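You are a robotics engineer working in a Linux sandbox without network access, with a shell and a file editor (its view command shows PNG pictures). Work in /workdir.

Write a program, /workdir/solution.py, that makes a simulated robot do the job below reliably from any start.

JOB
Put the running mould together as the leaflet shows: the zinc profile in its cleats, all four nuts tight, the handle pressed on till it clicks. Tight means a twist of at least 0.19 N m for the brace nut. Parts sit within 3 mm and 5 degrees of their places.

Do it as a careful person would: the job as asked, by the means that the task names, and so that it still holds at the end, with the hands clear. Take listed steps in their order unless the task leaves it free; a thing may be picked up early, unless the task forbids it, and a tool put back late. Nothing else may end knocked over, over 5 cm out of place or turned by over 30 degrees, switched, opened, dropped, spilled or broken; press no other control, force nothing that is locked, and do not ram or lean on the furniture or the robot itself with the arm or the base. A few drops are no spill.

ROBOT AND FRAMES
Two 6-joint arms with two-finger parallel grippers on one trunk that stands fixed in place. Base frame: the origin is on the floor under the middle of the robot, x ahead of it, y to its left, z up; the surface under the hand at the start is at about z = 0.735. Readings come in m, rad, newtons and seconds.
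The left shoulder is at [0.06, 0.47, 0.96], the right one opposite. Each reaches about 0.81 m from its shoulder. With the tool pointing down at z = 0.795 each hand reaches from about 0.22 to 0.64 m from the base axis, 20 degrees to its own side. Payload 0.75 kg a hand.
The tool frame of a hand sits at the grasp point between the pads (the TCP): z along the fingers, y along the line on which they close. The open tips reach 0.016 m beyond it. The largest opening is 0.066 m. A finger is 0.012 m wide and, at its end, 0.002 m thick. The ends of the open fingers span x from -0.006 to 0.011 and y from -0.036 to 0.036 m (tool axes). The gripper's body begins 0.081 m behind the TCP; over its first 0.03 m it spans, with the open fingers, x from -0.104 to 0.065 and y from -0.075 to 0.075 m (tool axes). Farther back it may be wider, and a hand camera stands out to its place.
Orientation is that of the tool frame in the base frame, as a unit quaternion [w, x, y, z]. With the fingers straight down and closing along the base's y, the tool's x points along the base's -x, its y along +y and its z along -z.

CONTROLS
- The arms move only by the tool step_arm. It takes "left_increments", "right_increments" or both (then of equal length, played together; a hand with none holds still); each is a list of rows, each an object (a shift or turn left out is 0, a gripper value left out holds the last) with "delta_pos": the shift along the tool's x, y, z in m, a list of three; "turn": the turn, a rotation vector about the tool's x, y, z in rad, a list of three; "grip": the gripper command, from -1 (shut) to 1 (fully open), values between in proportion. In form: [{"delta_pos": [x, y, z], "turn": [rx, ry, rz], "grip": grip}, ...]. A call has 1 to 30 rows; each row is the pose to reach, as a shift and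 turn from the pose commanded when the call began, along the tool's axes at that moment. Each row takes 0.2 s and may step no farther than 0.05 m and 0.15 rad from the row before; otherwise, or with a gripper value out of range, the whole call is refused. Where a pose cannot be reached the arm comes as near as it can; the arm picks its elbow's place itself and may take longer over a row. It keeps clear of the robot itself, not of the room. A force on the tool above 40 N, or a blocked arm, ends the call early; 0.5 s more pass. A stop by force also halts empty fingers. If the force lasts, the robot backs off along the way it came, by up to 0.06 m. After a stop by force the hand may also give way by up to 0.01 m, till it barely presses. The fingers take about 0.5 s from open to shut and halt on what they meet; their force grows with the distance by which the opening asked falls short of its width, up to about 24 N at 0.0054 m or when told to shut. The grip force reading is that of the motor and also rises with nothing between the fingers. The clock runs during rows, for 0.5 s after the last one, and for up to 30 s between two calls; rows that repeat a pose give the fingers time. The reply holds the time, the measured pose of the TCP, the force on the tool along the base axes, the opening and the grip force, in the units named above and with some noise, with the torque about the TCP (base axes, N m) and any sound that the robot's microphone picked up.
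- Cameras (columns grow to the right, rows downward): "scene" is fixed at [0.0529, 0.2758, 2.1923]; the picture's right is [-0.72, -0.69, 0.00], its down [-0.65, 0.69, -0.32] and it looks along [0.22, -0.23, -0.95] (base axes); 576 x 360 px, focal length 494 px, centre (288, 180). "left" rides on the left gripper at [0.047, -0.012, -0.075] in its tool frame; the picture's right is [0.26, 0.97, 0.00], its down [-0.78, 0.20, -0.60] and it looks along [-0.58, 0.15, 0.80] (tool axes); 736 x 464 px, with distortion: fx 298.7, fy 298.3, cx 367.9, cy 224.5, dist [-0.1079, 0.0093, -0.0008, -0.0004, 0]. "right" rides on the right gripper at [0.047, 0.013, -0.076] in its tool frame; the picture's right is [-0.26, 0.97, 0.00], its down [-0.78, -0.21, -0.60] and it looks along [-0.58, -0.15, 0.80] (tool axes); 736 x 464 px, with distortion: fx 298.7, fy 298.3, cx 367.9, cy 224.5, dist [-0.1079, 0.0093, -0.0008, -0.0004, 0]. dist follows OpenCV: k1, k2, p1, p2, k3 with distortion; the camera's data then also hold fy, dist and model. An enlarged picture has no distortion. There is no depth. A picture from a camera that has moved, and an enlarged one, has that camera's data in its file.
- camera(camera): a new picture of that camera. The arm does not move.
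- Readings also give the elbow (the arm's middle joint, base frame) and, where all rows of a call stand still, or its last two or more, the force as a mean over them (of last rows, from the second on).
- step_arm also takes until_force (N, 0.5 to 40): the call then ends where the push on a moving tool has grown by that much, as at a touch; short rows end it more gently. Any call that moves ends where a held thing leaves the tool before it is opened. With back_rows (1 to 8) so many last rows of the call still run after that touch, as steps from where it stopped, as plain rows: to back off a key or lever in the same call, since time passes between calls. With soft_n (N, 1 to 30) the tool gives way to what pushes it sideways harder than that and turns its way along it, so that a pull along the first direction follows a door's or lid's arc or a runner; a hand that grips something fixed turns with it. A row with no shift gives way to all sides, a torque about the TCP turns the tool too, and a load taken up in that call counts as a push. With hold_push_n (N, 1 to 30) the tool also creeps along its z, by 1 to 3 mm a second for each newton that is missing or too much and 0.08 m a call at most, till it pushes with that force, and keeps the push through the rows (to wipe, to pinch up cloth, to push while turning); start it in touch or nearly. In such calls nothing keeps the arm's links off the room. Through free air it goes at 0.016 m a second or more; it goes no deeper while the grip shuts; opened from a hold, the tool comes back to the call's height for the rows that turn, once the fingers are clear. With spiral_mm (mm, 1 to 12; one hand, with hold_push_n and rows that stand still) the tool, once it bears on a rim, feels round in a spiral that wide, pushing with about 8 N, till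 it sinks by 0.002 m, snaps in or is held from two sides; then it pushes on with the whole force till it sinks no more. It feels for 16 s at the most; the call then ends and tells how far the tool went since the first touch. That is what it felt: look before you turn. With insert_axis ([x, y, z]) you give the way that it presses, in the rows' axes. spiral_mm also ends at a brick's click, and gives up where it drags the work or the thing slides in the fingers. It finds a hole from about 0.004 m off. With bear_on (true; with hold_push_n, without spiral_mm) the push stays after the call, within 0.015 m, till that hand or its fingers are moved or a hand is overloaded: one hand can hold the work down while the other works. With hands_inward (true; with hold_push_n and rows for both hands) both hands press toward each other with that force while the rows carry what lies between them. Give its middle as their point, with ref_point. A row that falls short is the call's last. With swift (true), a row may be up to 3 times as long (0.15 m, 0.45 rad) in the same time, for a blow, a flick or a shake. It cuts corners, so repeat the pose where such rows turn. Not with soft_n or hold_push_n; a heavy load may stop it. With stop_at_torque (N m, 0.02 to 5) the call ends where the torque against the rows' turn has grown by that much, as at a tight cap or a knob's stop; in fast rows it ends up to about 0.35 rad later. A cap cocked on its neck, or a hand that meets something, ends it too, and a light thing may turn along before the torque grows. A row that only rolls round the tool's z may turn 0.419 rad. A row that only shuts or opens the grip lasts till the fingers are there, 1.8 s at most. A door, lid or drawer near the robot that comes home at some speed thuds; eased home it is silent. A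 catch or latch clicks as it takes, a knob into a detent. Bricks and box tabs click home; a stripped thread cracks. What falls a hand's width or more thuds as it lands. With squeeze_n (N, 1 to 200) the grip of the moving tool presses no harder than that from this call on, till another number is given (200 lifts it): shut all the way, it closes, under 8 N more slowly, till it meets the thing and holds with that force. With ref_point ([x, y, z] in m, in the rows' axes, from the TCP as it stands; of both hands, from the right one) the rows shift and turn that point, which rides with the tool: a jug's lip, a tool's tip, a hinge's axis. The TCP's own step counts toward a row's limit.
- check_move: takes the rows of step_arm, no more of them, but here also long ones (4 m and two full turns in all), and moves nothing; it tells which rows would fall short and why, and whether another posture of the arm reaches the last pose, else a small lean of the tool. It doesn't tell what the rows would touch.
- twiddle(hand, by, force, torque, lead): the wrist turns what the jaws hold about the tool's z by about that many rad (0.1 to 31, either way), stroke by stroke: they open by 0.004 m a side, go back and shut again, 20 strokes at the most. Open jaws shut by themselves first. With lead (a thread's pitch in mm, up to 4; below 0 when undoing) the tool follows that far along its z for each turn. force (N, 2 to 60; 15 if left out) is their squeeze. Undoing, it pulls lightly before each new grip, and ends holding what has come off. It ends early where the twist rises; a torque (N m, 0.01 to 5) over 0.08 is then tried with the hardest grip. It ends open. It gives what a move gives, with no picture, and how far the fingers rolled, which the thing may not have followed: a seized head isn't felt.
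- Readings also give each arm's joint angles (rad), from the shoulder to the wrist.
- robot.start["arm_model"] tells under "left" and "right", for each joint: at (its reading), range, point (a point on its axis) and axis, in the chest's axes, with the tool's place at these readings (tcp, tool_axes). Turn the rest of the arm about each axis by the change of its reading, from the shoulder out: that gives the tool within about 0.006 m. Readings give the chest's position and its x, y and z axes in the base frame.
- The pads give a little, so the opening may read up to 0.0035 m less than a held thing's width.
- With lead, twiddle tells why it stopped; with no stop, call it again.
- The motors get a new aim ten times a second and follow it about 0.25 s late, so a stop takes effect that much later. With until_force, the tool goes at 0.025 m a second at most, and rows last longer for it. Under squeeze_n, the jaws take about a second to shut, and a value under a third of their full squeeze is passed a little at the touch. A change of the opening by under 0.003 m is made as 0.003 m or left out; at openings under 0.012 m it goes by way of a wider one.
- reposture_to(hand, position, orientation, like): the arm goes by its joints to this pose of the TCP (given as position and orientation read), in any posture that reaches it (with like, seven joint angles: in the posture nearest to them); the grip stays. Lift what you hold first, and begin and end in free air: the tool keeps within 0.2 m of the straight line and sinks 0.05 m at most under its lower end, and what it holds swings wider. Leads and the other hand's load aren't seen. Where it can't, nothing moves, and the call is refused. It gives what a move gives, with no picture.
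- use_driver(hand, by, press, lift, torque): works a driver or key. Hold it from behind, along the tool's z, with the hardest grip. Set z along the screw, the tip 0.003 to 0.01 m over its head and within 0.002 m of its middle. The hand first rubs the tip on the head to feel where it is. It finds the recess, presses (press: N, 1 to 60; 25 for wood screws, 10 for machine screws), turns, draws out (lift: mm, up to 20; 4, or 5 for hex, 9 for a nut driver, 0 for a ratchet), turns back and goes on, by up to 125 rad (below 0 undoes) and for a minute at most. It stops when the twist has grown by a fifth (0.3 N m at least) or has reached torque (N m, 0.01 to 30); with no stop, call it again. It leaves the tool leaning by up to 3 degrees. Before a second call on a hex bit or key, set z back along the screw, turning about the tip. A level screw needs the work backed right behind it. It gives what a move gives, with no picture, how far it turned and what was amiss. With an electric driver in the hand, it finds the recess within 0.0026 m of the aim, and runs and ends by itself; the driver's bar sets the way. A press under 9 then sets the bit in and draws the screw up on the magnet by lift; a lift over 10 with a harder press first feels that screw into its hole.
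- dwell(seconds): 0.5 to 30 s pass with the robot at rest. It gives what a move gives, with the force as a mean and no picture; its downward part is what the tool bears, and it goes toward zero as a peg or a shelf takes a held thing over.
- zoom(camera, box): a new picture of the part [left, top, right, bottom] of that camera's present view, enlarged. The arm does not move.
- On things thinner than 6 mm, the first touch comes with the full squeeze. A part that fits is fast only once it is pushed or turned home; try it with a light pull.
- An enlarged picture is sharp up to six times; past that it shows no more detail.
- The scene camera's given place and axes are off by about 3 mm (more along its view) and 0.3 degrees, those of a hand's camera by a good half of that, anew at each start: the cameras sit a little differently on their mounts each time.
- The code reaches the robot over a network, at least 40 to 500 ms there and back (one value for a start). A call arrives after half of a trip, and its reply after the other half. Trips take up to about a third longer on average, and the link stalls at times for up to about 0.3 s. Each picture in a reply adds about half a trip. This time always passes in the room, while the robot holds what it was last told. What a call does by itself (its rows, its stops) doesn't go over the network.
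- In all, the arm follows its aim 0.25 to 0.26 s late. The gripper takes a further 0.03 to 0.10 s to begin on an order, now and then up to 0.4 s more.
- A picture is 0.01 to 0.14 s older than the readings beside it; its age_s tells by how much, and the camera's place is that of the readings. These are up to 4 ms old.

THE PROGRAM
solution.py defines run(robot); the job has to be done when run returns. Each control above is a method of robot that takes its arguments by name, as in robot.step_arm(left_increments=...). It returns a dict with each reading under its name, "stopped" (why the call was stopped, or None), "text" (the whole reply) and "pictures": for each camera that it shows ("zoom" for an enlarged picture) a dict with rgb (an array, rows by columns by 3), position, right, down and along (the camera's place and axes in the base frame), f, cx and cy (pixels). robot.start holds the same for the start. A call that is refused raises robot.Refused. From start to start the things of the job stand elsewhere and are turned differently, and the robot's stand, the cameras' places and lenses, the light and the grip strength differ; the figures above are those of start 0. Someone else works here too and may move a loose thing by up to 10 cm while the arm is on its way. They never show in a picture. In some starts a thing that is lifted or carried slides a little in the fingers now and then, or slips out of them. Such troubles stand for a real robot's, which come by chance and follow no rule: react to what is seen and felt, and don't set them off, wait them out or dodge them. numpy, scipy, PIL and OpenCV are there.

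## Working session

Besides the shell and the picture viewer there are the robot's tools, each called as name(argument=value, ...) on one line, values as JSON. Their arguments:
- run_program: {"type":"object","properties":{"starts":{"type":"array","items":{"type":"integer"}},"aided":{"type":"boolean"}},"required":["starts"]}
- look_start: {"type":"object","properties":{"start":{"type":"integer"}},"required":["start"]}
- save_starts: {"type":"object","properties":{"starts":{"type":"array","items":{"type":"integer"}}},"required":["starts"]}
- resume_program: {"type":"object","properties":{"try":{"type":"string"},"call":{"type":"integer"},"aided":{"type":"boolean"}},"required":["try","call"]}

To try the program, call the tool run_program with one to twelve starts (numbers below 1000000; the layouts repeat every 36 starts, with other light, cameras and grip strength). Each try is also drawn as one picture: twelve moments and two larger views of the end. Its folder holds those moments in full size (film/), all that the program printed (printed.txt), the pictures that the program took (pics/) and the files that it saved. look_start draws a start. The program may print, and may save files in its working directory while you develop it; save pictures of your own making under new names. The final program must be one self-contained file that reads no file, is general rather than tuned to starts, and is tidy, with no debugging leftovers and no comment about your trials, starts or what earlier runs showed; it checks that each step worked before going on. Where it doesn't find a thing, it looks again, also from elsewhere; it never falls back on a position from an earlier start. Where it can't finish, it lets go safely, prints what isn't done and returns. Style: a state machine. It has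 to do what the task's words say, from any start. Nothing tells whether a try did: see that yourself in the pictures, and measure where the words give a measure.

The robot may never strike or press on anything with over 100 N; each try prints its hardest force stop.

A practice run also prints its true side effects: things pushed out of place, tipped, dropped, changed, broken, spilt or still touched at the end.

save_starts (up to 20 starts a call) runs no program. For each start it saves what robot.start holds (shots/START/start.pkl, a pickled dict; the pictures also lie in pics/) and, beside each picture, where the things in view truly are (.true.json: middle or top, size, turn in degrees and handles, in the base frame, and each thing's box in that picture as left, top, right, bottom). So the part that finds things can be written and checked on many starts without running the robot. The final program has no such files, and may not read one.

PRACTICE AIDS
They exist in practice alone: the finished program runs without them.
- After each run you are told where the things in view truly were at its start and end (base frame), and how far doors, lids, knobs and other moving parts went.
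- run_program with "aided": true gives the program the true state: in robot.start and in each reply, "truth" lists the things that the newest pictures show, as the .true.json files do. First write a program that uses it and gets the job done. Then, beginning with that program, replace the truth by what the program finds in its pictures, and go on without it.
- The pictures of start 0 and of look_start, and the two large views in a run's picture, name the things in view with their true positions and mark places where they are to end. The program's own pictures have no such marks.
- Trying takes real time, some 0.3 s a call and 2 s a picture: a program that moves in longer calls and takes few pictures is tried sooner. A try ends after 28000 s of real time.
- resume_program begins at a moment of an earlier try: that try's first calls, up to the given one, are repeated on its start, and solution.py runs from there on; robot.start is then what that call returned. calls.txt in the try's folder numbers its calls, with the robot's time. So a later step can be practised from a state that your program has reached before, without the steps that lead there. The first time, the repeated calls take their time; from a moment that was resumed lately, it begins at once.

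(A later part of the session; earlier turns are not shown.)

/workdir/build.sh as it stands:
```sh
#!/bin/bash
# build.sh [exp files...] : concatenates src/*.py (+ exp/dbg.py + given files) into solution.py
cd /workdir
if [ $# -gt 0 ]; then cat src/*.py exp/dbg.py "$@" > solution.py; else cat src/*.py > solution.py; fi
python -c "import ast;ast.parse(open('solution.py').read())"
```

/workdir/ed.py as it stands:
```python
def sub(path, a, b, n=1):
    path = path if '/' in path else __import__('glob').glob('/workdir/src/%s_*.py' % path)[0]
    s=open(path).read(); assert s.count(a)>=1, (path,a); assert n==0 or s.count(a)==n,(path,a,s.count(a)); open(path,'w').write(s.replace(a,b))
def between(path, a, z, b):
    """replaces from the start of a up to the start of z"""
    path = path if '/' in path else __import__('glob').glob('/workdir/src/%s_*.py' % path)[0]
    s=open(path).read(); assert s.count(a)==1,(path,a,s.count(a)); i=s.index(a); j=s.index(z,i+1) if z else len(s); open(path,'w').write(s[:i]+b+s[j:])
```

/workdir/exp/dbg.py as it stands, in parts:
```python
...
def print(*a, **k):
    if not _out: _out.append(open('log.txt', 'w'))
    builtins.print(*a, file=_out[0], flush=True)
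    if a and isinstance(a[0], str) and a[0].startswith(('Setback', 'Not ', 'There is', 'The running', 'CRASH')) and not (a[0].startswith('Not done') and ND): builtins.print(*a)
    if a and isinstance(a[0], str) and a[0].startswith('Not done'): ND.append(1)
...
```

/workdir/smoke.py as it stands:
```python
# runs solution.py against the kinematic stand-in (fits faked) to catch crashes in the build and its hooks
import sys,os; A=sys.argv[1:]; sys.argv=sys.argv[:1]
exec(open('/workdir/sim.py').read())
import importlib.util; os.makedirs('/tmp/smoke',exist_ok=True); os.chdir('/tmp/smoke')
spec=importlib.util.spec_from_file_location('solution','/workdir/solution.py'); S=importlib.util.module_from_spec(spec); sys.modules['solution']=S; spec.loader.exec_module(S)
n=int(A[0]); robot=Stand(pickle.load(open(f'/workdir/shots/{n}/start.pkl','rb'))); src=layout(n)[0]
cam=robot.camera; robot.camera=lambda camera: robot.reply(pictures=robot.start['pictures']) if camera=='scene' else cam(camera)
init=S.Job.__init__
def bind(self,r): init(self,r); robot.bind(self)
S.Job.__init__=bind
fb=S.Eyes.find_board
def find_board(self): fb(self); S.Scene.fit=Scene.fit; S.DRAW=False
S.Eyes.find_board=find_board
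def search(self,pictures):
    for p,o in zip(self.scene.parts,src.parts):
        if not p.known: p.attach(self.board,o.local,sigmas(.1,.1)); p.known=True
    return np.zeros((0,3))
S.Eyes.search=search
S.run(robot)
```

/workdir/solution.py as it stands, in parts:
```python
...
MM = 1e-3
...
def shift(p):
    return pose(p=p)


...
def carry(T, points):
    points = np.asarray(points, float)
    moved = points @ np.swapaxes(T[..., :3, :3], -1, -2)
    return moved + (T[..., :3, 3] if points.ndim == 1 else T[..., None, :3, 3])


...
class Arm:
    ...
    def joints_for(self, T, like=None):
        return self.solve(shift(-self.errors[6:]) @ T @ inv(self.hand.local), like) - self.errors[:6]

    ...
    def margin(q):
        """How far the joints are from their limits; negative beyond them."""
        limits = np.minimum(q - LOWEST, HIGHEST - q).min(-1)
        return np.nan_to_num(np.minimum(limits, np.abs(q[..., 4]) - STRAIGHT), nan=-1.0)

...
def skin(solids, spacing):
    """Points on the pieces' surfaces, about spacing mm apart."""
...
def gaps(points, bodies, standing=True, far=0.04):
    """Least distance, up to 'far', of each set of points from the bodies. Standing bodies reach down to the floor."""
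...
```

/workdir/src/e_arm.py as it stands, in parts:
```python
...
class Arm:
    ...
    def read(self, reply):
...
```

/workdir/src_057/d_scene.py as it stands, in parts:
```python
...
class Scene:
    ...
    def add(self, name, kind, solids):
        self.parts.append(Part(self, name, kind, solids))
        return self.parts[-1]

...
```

```bash
cd /workdir && sed -n 60,130p src/i_hands.py; sed -n 60,140p exp/job.py; grep -n "def margin" -A14 src/e_arm.py; grep -n "def joints_for" -A25 src/e_arm.py; grep -n "def glide" -A30 src/e_arm.py
```

```text
        self.above(arm, part.world @ grasp, 0.027)
        picture = self.check_lying(arm, root)
        if part.kind == 'nut' and self.eyes.turns_over(part, [picture], 0.4):
            raise Failed('the nut lies the other way up')
        strayed = offset(expected, part.world)
        if norm(strayed[:3]) > 6 * MM or norm(strayed[3:]) > 10 * DEG:
            raise Failed('the %s has moved' % part.name)
        arm.glide(shift(3 * MM * Z) @ part.world @ grasp)
        arm.settle(part.world @ grasp, PADS[0], 0.8 * MM, 5)
        if plan.purpose == 'raise' and carry(inv(grasp), plan.goal)[2] > TIPS[2]:
            above = (carry(arm.tool, TIPS) - carry(part.world, plan.goal))[2]
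            arm.glide(shift(-(above + 3.5 * MM) * Z) @ arm.tool)
        arm.grip(0, squeeze)
        if not max(plan.width - 4.5 * MM, 0.5 * MM) < arm.width < plan.width + 2 * MM:
            root.loosen(4 * FLAT)
            part.fumbled += 1
            if part.round or part.kind == 'brace' or plan.purpose == 'raise':
                part.lose()
            raise Failed('the fingers did not get hold of the %s' % part.name)

    def pick(self, plan):
        arm, part = plan.arm, plan.part
        self.close_on(plan, part)
        self.take(arm, part)
        arm.rise(0.045)
        part.loosen(2 * SLIP, PADS[0])
        self.check_held(arm, self.eyes.look(arm))

    @staticmethod
    def swing_up(arm, point):
        part = arm.load
        for T, tool, firm in zip(*swing(part, point, arm.tool)):
            if arm.margin(arm.joints_for(tool, arm.q)) < -0.12:
                break
            arm.glide(tool)
            part.move_to(arm.hand, arm.tool @ inv(tool) @ T, sigmas(3, 2))
            if firm and arm.squeeze == LIGHT:
                arm.grip(0)
        part.loosen(sigmas(0, (0, 8, 0)), carry(part.local, point))

    def stand_up(self, plan):
        """Swings a toppled part upright. The stock is set on its feet; the zinc profile stays in the hand."""
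        arm, part, point = plan.arm, plan.part, plan.goal
        self.close_on(plan, part, LIGHT)
        part.move_to(arm.hand, part.world, sigmas(1, 1))
        arm.load_width = arm.width
        self.swing_up(arm, point)
        if part.kind == 'zinc':
            return
        for _ in range(3):  # its feet slide unless it bears on them, so it may still lean
            arm.glide(shift(-3 * MM * Z) @ arm.tool)
            part.loosen(sigmas(0, (2, 9, 9)), carry(part.local, point))
            if not self.check_held(arm, self.eyes.look(arm)) or part.world[2, 2] > np.cos(5 * DEG):
                break
            self.swing_up(arm, point)
        self.find_footing(arm)
        self.lower_and_leave(arm, 0.03)

    def find_footing(self, arm):
        """Carries an upright part that has come to stand on a batten to the nearest free spot beside it."""
        part, board = arm.load, self.board
        T = self.eyes.settled(part, part.world)
        ways = np.outer(np.outer(np.arange(10, 45, 5), (1, -1)) * MM, T[:3, 0])
        bodies = [(board.solids[2:], board.world)] + self.space.obstacles([board])
        free = gaps(carry(shift(ways) @ T, skin(part.solids, 8)), bodies) > 4 * MM
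        if part.place[2] - T[2, 3] > 5 * MM and free.any():
            arm.grip(0)
            arm.rise(4 * MM)
            arm.glide(shift(ways[free.argmax()]) @ arm.tool)

    def lower_and_leave(self, arm, depth):
        if part.held:
            job.plan = job.planner.put_away(part, job.steps); print('put away', bool(job.plan))
            return job.plan and job.set_down
        if part.world[2, 2] > .9: return print('UPRIGHT', part.centre / MM, 'tilt %.0f' % (angle_between(part.world[:3, 2], Z) / DEG))
        job.plan = p = job.planner.raising(part)
        if not p: return print('NO PLAN')
        print('   PLAN raise tilt %.0f' % (angle_between(part.world[:3, 2], Z) / DEG), p.arm.side, '%.1f' % p.cost, carry(part.world, p.goal) / MM, 'slant %.0f' % (angle_between((p.part.world @ p.grasp)[:3, 2], -Z) / DEG), carry(inv(p.grasp), p.goal) / MM)
        return job.stand_up
    job.choose = choose
    return job.search
MOST_CALLS = 62
RESUME = '057_start277/cp153_choose 057_start277/cp184_choose 057_start277/cp212_choose'
_glide = Arm.glide
def glide(self, *a, **k):
    r = _glide(self, *a, **k); by = sys._getframe(1).f_code.co_name
    if SWING and by in ('stand_up', 'find_footing', 'lower_and_leave'):
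        self.rig.photograph(self); s = self.scene.named('stock')
        print('   swing', by, self.rig.robot.n, 'est', s.centre / MM, 'lean %.0f sag %.0f' % tuple(np.arcsin(s.world[2, :2]) / DEG), 'w %.1f' % (self.width / MM), 'TRUE', [(np.array(t['centre']) / MM, t['yaw'], t['tilt']) for t in self.rig.robot.truth if 'stock' in t['name']])
    return r
Arm.glide = glide
SWING = True
def run(robot):
    robot = Tap(robot)
    try:
        if RESUME and robot.start['time'] > 1:
            jobs = [(restore(robot, '/workdir/runs/%s.pkl' % r), r) for r in RESUME.split()]
            job, r = min(jobs, key=lambda j: sum(norm(a.reading[:3, 3] - robot.start[a.side + '_position']) for a in j[0].rig.arms)); del jobs
            n, state = os.path.basename(r)[2:].split('_', 1); print('RESUME', r)
            robot.n = int(n); job.resume = getattr(job, state, None) or from_drop(job); job.run()
        else: Job(robot).run()
    except Exception:
        print('CRASH', traceback.format_exc()[-700:] if 'too many' not in traceback.format_exc() else 'cap')
    import resource; print('END call %d t %.0f cpu %.0f mem %d' % (robot.n, robot.t, time.process_time(), resource.getrusage(0).ru_maxrss / 1000))
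83:    def margin(q):
84-        """How far the joints are from their limits; negative beyond them."""
85-        limits = np.minimum(q - LOWEST, HIGHEST - q).min(-1)
86-        return np.nan_to_num(np.minimum(limits, np.abs(q[..., 4]) - STRAIGHT), nan=-1.0)
87-
88-    def read(self, reply):
89-        w, x, y, z = reply[self.side + '_orientation']
90-        self.reading = pose(Rotation.from_quat([x, y, z, w]).as_matrix(), reply[self.side + '_position'])
91-        self.width = reply[self.side + '_width']
92-        self.force, self.moment = np.array(reply[self.side + '_wrist_force']), np.array(reply[self.side + '_moment'])
93-        rough = np.delete(reply[self.side + '_joint angles'], 2)
94-        q = self.solve(self.reading, rough)
95-        q = q if np.all(np.abs(q - rough) < 0.05) else rough
96-        if self.q is not None:
97-            kept = np.exp(-np.sum(np.maximum(np.abs(q - self.q) - 0.002, 0)) / 1.2)
79:    def joints_for(self, T, like=None):
80-        return self.solve(shift(-self.errors[6:]) @ T @ inv(self.hand.local), like) - self.errors[:6]
81-
82-    @staticmethod
83-    def margin(q):
84-        """How far the joints are from their limits; negative beyond them."""
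85-        limits = np.minimum(q - LOWEST, HIGHEST - q).min(-1)
86-        return np.nan_to_num(np.minimum(limits, np.abs(q[..., 4]) - STRAIGHT), nan=-1.0)
87-
88-    def read(self, reply):
89-        w, x, y, z = reply[self.side + '_orientation']
90-        self.reading = pose(Rotation.from_quat([x, y, z, w]).as_matrix(), reply[self.side + '_position'])
91-        self.width = reply[self.side + '_width']
92-        self.force, self.moment = np.array(reply[self.side + '_wrist_force']), np.array(reply[self.side + '_moment'])
93-        rough = np.delete(reply[self.side + '_joint angles'], 2)
94-        q = self.solve(self.reading, rough)
95-        q = q if np.all(np.abs(q - rough) < 0.05) else rough
96-        if self.q is not None:
97-            kept = np.exp(-np.sum(np.maximum(np.abs(q - self.q) - 0.002, 0)) / 1.2)
98-            self.scene.fade(self.hand.span, kept, sigmas(0.5, 0.12))
99-            self.hand.local = nudged(pose(), kept * offset(pose(), self.hand.local))
100-        self.q = q
101-        self.remainder = inv(self.frames(q)[-1]) @ self.reading
102-        self.correct(np.zeros(9))
103-
104-    def correct(self, x):
193:    def glide(self, goal, pace=0.01, width=None, **options):
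194-        """Takes the tool along a straight line to the goal."""
195-        whole = offset(self.tool, goal)
196-        count = int(np.ceil(norm(whole[:3]) / pace + 1e-6))
197-        path = self.joints_for(nudged(self.tool, np.outer(np.arange(1, count + 1) / count, whole)), self.q)
198-        if self.margin(path[-1]) < -0.15 or np.isnan(path).any():
199-            raise Failed('out of the %s hand\'s reach' % self.side)
200-        return self.follow(path, 2 * pace, width, **options)
201-
202-    def rise(self, height):
203-        """Takes the tool straight up, as far towards this height as it reaches."""
204-        goals = shift(np.outer(np.linspace(height, 0, 12), Z)) @ self.tool
205-        reached = self.margin(self.joints_for(goals, self.q)) > np.clip(self.margin(self.q), -0.09, 0) - 0.05
206-        if reached.any():
207-            self.glide(goals[reached.argmax()])
208-
209-    def edge(self, goal, point, free=True):
210-        """One small step that brings a point of the tool's frame to where the goal puts it, by the surest joints.
211-
212-        In free air, and wherever it bears on nothing, the joints' sag is learnt from how far they went.
213-        """
214-        here = carry(self.tool, point)
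215-        weights = 1 / sigmas((0.25, 0.25, 0.6), (0.5, 0.5, 0.2))
216-        wanted = np.r_[carry(goal, point) - here, offset(self.tool, goal)[3:]] * weights
217-        slopes = self.twists(here)[:, self.span][:, :6] * weights[:, None]
218-        choices = []
219-        for shoulder, elbow in itertools.product((0, 1), (0, 1)):
220-            used = slopes * (1, shoulder, elbow, 1, 1, 1)
221-            change = np.linalg.solve(used.T @ used + np.eye(6) / 0.025 ** 2, used.T @ wanted)
222-            reverses = change[1] * (self.q - self.aim - self.sag)[1] > 0
223-            cost = np.sum((used @ change - wanted) ** 2) + 0.5 * shoulder + 2.5 * elbow + 5 * reverses
```

```bash
cd /workdir && python - <<'E'
from ed import *
sub('i', """        free = gaps(carry(shift(ways) @ T, skin(part.solids, 8)), bodies) > 4 * MM
        if part.place""", """        free = gaps(carry(shift(ways) @ T, skin(part.solids, 8)), bodies) > 4 * MM
        free &= arm.margin(arm.joints_for(shift(ways + 4 * MM * Z) @ arm.tool, arm.q)) > -0.12
        if part.place""")
E
sed -i 's/^MOST_CALLS = 62/MOST_CALLS = 2800/; s/^SWING = True/SWING = False/' exp/job.py
./build.sh exp/job.py && OMP_NUM_THREADS=1 timeout 200 python smoke.py 0 | tail -15
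./build.sh; python -m pyflakes solution.py 2>&1 | head; wc -l solution.py; grep -n "#" solution.py | wc -l; grep -n -i "start [0-9]\|trial\|debug\|truth\|open(" solution.py | head
```

```text
The running mould is together.
python3.13: No module named pyflakes
2895 solution.py
41
593:        """The best-scoring correction, in standard deviations, from ever narrower random trials."""
600:            trials = mean + self.random.standard_normal((400, 6)) @ cloud.T
601:            trials[0] = mean
602:            scores = outline.scores(nudged(T, trials @ root.T), np.clip(width / 3, 1.5, 12))
603:            best = trials[np.argsort(0.002 * np.sum(trials ** 2, 1) - scores)[:24]]
```

```bash
cd /workdir && python - <<'E'
import ast,re
src=open('/workdir/src/a_base.py').read()
import glob
src=''.join(open(f).read() for f in sorted(glob.glob('src/*.py')))
t=ast.parse(src)
names=set()
for n in ast.walk(t):
    if isinstance(n,(ast.FunctionDef,ast.ClassDef)): names.add(n.name)
for n in t.body:
    if isinstance(n,ast.Assign):
        for x in ast.walk(n.targets[0]):
            if isinstance(x,ast.Name): names.add(x.id)
    if isinstance(n,(ast.Import,ast.ImportFrom)):
        for a in n.names: names.add((a.asname or a.name))
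print([k for k in names if len(re.findall(r'\b%s\b'%re.escape(k),src))<2])
E
diff -r src_057 src; cat src/j_job.py
```

```text
['__len__']
diff -r src_057/e_arm.py src/e_arm.py
205c205,207
<         self.glide(goals[np.argmax(self.margin(self.joints_for(goals, self.q)) > min(self.margin(self.q), 0) - 0.05)])
---
>         reached = self.margin(self.joints_for(goals, self.q)) > np.clip(self.margin(self.q), -0.09, 0) - 0.05
>         if reached.any():
>             self.glide(goals[reached.argmax()])
diff -r src_057/h_plans.py src/h_plans.py
132a133,135
>     if part.kind == 'stock':  # its feet have to bear on the board, or they would be dragged along
>         lifted = carry(poses, part.corners)[..., 2].min(1) - BOARD_TOP + 2 * MM
>         poses = shift(-np.outer(np.minimum(lifted, (carry(poses, point) - carry(part.world, point))[:, 2]), Z)) @ poses
274c277
<                 total = cost[k] + extra[:-1].max() + extra[-1]
---
>                 total = cost[k] + extra[:-1].max() + extra[-1] + 80 * abs(point - part.middle)[1]
diff -r src_057/i_hands.py src/i_hands.py
88,92c88,90
<     def stand_up(self, plan):
<         """Swings a toppled part upright. The stock is set on its feet; the zinc profile stays in the hand."""
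<         arm, part, point = plan.arm, plan.part, plan.goal
<         self.close_on(plan, part, LIGHT)
<         arm.load_width = arm.width
---
>     @staticmethod
>     def swing_up(arm, point):
>         part = arm.load
93a92,93
>             if arm.margin(arm.joints_for(tool, arm.q)) < -0.12:
>                 break
97a98,106
>         part.loosen(sigmas(0, (0, 8, 0)), carry(part.local, point))
> 
>     def stand_up(self, plan):
>         """Swings a toppled part upright. The stock is set on its feet; the zinc profile stays in the hand."""
>         arm, part, point = plan.arm, plan.part, plan.goal
>         self.close_on(plan, part, LIGHT)
>         part.move_to(arm.hand, part.world, sigmas(1, 1))
>         arm.load_width = arm.width
>         self.swing_up(arm, point)
99,100c108,129
<             return part.loosen(sigmas(0, (0, 8, 0)), carry(part.local, point))
<         self.lower_and_leave(arm, 12 * MM)
---
>             return
>         for _ in range(3):  # its feet slide unless it bears on them, so it may still lean
>             arm.glide(shift(-3 * MM * Z) @ arm.tool)
>             part.loosen(sigmas(0, (2, 9, 9)), carry(part.local, point))
>             if not self.check_held(arm, self.eyes.look(arm)) or part.world[2, 2] > np.cos(5 * DEG):
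>                 break
>             self.swing_up(arm, point)
>         self.find_footing(arm)
>         self.lower_and_leave(arm, 0.03)
> 
>     def find_footing(self, arm):
>         """Carries an upright part that has come to stand on a batten to the nearest free spot beside it."""
>         part, board = arm.load, self.board
>         T = self.eyes.settled(part, part.world)
>         ways = np.outer(np.outer(np.arange(10, 45, 5), (1, -1)) * MM, T[:3, 0])
>         bodies = [(board.solids[2:], board.world)] + self.space.obstacles([board])
>         free = gaps(carry(shift(ways) @ T, skin(part.solids, 8)), bodies) > 4 * MM
>         free &= arm.margin(arm.joints_for(shift(ways + 4 * MM * Z) @ arm.tool, arm.q)) > -0.12
>         if part.place[2] - T[2, 3] > 5 * MM and free.any():
>             arm.grip(0)
>             arm.rise(4 * MM)
>             arm.glide(shift(ways[free.argmax()]) @ arm.tool)
diff -r src_057/j_job.py src/j_job.py
138a139
>         self.searches = 0


# ---------------------------------------------------------------- the job

def kit_scene():
    scene = Scene()
    for name, kind, shape, count in (
            ('board', 'board', board_shape(), 1), ('leaflet', 'leaflet', leaflet_shape(), 1),
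            ('slipper', 'slipper', slipper_shape(), 1), ('stock', 'stock', stock_shape(), 1),
            ('zinc', 'zinc', zinc_shape(), 1), ('long brace', 'brace', brace_shape(93.5), 1),
            ('short brace', 'brace', brace_shape(70.7), 1), ('pillar', 'pillar', pillar_shape(), 2),
            ('nut', 'nut', nut_shape(), 4), ('handle', 'handle', handle_shape(), 1)):
        for _ in range(count):
            scene.add(name, kind, shape)
    return scene


class Job:
    """The state machine. Each state is a method that gives the next one; a failure leads to 'recover'."""

    MOST_SETBACKS, MOST_DEAD_ENDS, MOST_CHOICES = 18, 3, 150

    def __init__(self, robot):
        self.scene = kit_scene()
        self.rig = Rig(robot, self.scene)
        self.space = Space(self.rig, self.scene)
        self.eyes = Eyes(self.rig, self.scene, self.space)
        self.planner = Planner(self.rig, self.scene, self.space, self.eyes)
        self.hands = Hands(self.rig, self.scene, self.space, self.eyes)
        self.steps, self.done = leaflet_steps(), []
        self.plan = self.fitting = None
        self.setbacks = self.dead_ends = self.choices = self.failures = self.searches = 0
        self.eyes.lay_out_kit()

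    def run(self):
        state = self.choose
        while state:
            try:
                state = state()
            except (Failed, self.rig.robot.Refused, ValueError, IndexError) as trouble:
                print('Setback in %s: %s' % (state.__name__, trouble))
                self.setbacks += 1
                self.failures += 1
                if self.setbacks < self.MOST_SETBACKS:
                    state = self.recover
                else:
                    state = self.give_up if self.setbacks < self.MOST_SETBACKS + 3 else self.report

    # ------------------------------------------------------------ finding the parts

    def survey(self):
        eyes, leaflet = self.eyes, self.scene.named('leaflet')
        if self.setbacks:
            self.space.park()
        for arm in self.rig.arms:
            arm.forget()
        eyes.find_board()
        pictures = eyes.survey()
        eyes.slide_to_fit(leaflet, pictures, eyes.board.world @ shift((0.26, 0, -9 * MM)), 0.12, 15 * DEG)
        for part in self.planner.loose():
            if not part.held and not any((self.scene.fit(picture, part) or 0) >= SEEN for picture in pictures):
                part.lose()
        unseen = eyes.search(pictures)
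        for _ in range(6):
            if eyes.missing() and len(unseen):
                crowded = np.argmax([np.sum(norm(unseen - point) < 0.04) for point in unseen[::10]])
                point = unseen[::10][crowded]
                unseen = unseen[norm(unseen - point) > 0.08]
                eyes.search(eyes.look_around(point, 0.25, ((10, 40), (35, -30))))
        return self.choose

    def search(self):
        """Looks for what is missing: first around where it was last, then everywhere, from new sides each time."""
        eyes = self.eyes
        self.searches += 1
        for part in eyes.missing():
            if not part.known and part.local[2, 3] > 0:
                point = np.r_[part.centre[:2], BOARD_TOP]
                pictures = eyes.look_around(point, 0.33, ((15, 25), (35, -35), (35, 70)))
                eyes.search(pictures)
                if eyes.lose_knocked([other for other in self.planner.loose() if other is not part], pictures):
                    eyes.search(pictures)
        if eyes.missing():
            eyes.search(eyes.survey(40 * (-1) ** self.searches * self.searches ** 0.5))
        return self.choose

    # ------------------------------------------------------------ moving the parts

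    def choose(self):
        planner, fitting = self.planner, self.fitting
        self.choices += 1
        if self.choices > self.MOST_CHOICES:
            return self.give_up
        if not planner.board.known:
            return self.survey
        if not self.steps:
            return self.inspect
        if fitting and not fitting.part.step and planner.slipper.known:
            return self.check
        missing, step = self.eyes.missing(), self.steps[0]
        needed = not planner.slipper.known or not (fitting or any(part.name == step.part for part in planner.loose()))
        if missing and self.searches < (3 if needed else 1):
            return self.search
        if needed:
            print('Not found: the %s' % (step.part if planner.slipper.known else 'slipper'))
            return self.give_up
        if self.failures >= 3:
            planner.barred.append((step, planner.slipper.place))
            self.failures = 0
        held = next((arm.load for arm in self.rig.arms if arm.load), None)
        self.plan = planner.onward(held, self.steps) if held else planner.next_move(self.steps, bool(fitting))
        if not self.plan:
            return self.rethink
        if self.plan is FASTEN:
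            return self.tighten if step.part == 'nut' else self.press
        if not planner.confirm(self.plan):
            return self.choose
        if held:
            return self.fit if self.plan.purpose == 'fit' else self.set_down
        return {'slide': self.slide, 'raise': self.stand_up}.get(self.plan.purpose, self.pick)

    def pick(self):
        plan = self.plan
        self.space.park(but=plan.arm)
        self.hands.pick(plan)
        self.plan = (self.planner.fitting(plan.part, self.steps[0]) if plan.purpose == 'fit' else
                     self.planner.carriage(plan.part, plan.goal[None], 0.025, 'ferry'))
        if self.plan:
            return self.fit if plan.purpose == 'fit' else self.set_down
        if plan.part is not self.planner.slipper:
            raise Failed('the %s sits badly in the fingers' % plan.part.name)
        self.hands.set_down_by_feel(plan)
        self.searches = 0
        return self.choose

    def stand_up(self):
        self.space.park(but=self.plan.arm)
        self.hands.stand_up(self.plan)
        self.searches = 0
        return self.choose

    def set_down(self):
        self.space.park(but=self.plan.arm)
        if self.plan.purpose == 'back':
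            fitting = Fitting(self.hands, self.plan, ZINC_BACK)
            fitting.approach()
            fitting.insert()
            fitting.release()
            fitting.rest()
        else:
            self.hands.set_down(self.plan)
        return self.choose

    def slide(self):
        self.space.park(but=self.plan.arm)
        self.hands.slide(self.plan)
        return self.choose

    def fit(self):
        self.space.park(but=self.plan.arm)
        fitting = Fitting(self.hands, self.plan, self.steps[0])
        fitting.approach()
        self.fitting = fitting
        fitting.insert()
        fitting.release()
        return self.check

    # ------------------------------------------------------------ making sure, and making fast

    def check(self):
        """Makes sure that the part has come to rest on its seat."""
        fitting, step = self.fitting, self.steps[0]
        height = fitting.rest()
        if height is None:
            self.fitting = None
            raise Failed('the %s is not on its seat' % step.part)
        fitting.part.step = step
        return self.choose if step.part in ('nut', 'handle') or height > 2 * MM else self.tick

    def tighten(self):
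        nut = self.fitting.part
        arm, T, hold = self.planner.upright(nut.centre + 0.0115 * Z, 0.04, [], steadied=True)
        if hold and not self.planner.confirm(hold):
            return self.choose
        self.space.park(but=arm)
        tightening = Tightening(self.fitting, arm)
        tightening.start(T, hold)
        while not tightening.stroke():
            if self.fitting.turned > tightening.LONGEST_RUN:
                nut.step = self.fitting = None
                nut.lose()
                raise Failed('the nut does not take the thread')
        self.hands.let_go(arm, 0.035)
        tightening.observe()
        if hold:
            self.hands.let_go(hold.arm)
        if self.fitting.turned < tightening.LEAST_RUN:
            raise Failed('the nut binds above the brace')
        return self.tick

    def press(self):
        fitting, part = self.fitting, self.fitting.part
        point = np.array(PRESS_POINTS[part.kind]) * MM
        arm, T, _ = self.planner.upright(carry(part.world, point) + TIPS[2] * Z, 0, self.space.obstacles([part]))

        def touching():
            return pose(T[:3, :3], carry(part.world, point) - T[:3, :3] @ TIPS)

        self.space.park(but=arm)
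        self.hands.hover(arm, touching(), 0.035, 0)
        fitting.arm, fitting.spotter = arm, self.eyes.watch_from_side(arm, fitting.mouth, [arm.joints_for(T)])
        fitting.shake_mould(2)
        self.hands.check_mould([fitting.spotter, arm])
        self.hands.press(arm, touching, [(15, 22), (18, 25), (22, 30)] if part.kind == 'handle' else [(8,)])
        arm.grip(OPEN)
        height = fitting.rest()
        if height is None or height > 2 * MM or (part.kind == 'handle' and not fitting.clicked):
            raise Failed('the %s is not pressed home' % part.name)
        return self.tick

    def tick(self):
        print('Done: %s' % self.steps[0].name)
        self.done.append(self.fitting)
        self.steps, self.fitting = self.steps[1:], None
        self.failures = self.searches = 0
        return self.choose

    def inspect(self):
        """A last look at the whole mould from several sides."""
        slipper = self.planner.slipper
        slipper.loosen(2 * FLAT)
        for fitting in self.done:
            fitting.part.loosen(sigmas(0.7, 0.5))
        point = carry(slipper.world, np.array([0, -60, 60]) * MM)
        looks = [self.eyes.look(arm) for arm in self.eyes.views(point, 0.25, ((50, 15), (35, -40), (35, 60)))]
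        for fitting in (fitting for fitting in self.done if fitting.part.kind in ('zinc', 'nut', 'handle')):
            seen = any((shares.get(fitting.part) or 0) > SURE for _, shares in looks)
            if (not seen and fitting.rest() is None) or norm(fitting.misses()).max() > 3 * MM:
                print('Not confirmed in the last look: %s' % fitting.step.name)
        self.space.park()
        return self.report

    # ------------------------------------------------------------ when something has gone wrong

    def free_hands(self):
        """Lets go of all that is not being carried, and lifts the hands that are down among the parts."""
        for arm in self.rig.arms:
            if not arm.load and arm.width < OPEN - 13 * MM:
                arm.grip(arm.width + 13 * MM)
            if arm.tool[2, 3] < BOARD_TOP + 0.16:
                arm.rise(0.05)

    def recover(self):
        fitting = self.fitting
        if fitting and fitting.part.held and fitting.height() < fitting.step.lead - fitting.step.bite:
            fitting.release()
        self.free_hands()
        self.searches = 0
        if fitting:
            fitting.part.step = None
            self.fitting = None if fitting.part.held else fitting
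        return self.choose

    def empty_hands(self):
        """Sets down what is in the hands: on a free spot, or else straight below."""
        self.free_hands()
        for arm in self.rig.arms:
            if arm.load:
                self.plan = self.planner.put_away(arm.load, self.steps)
                if self.plan:
                    self.set_down()
                else:
                    self.hands.lower_and_leave(arm, arm.tool[2, 3] - BOARD_TOP - TIPS[2])

    def rethink(self):
        """For a dead end: empties the hands, looks anew for the parts that are due, and plans afresh."""
        print('There is no way to get on with %s' % self.steps[0].name)
        self.dead_ends += 1
        if self.dead_ends > self.MOST_DEAD_ENDS:
            return self.give_up
        self.empty_hands()
        for part in self.planner.loose():
            if part.round and part.name == self.steps[0].part:
                part.lose()
        self.planner.barred.clear()
        self.failures = self.searches = 0
        return self.choose

    def give_up(self):
        self.empty_hands()
        self.space.park()
        return self.report

    def report(self):
        for step in self.steps:
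            print('Not done: %s' % step.name)
        if not self.steps:
            print('The running mould is together.')


def run(robot):
    Job(robot).run()
```

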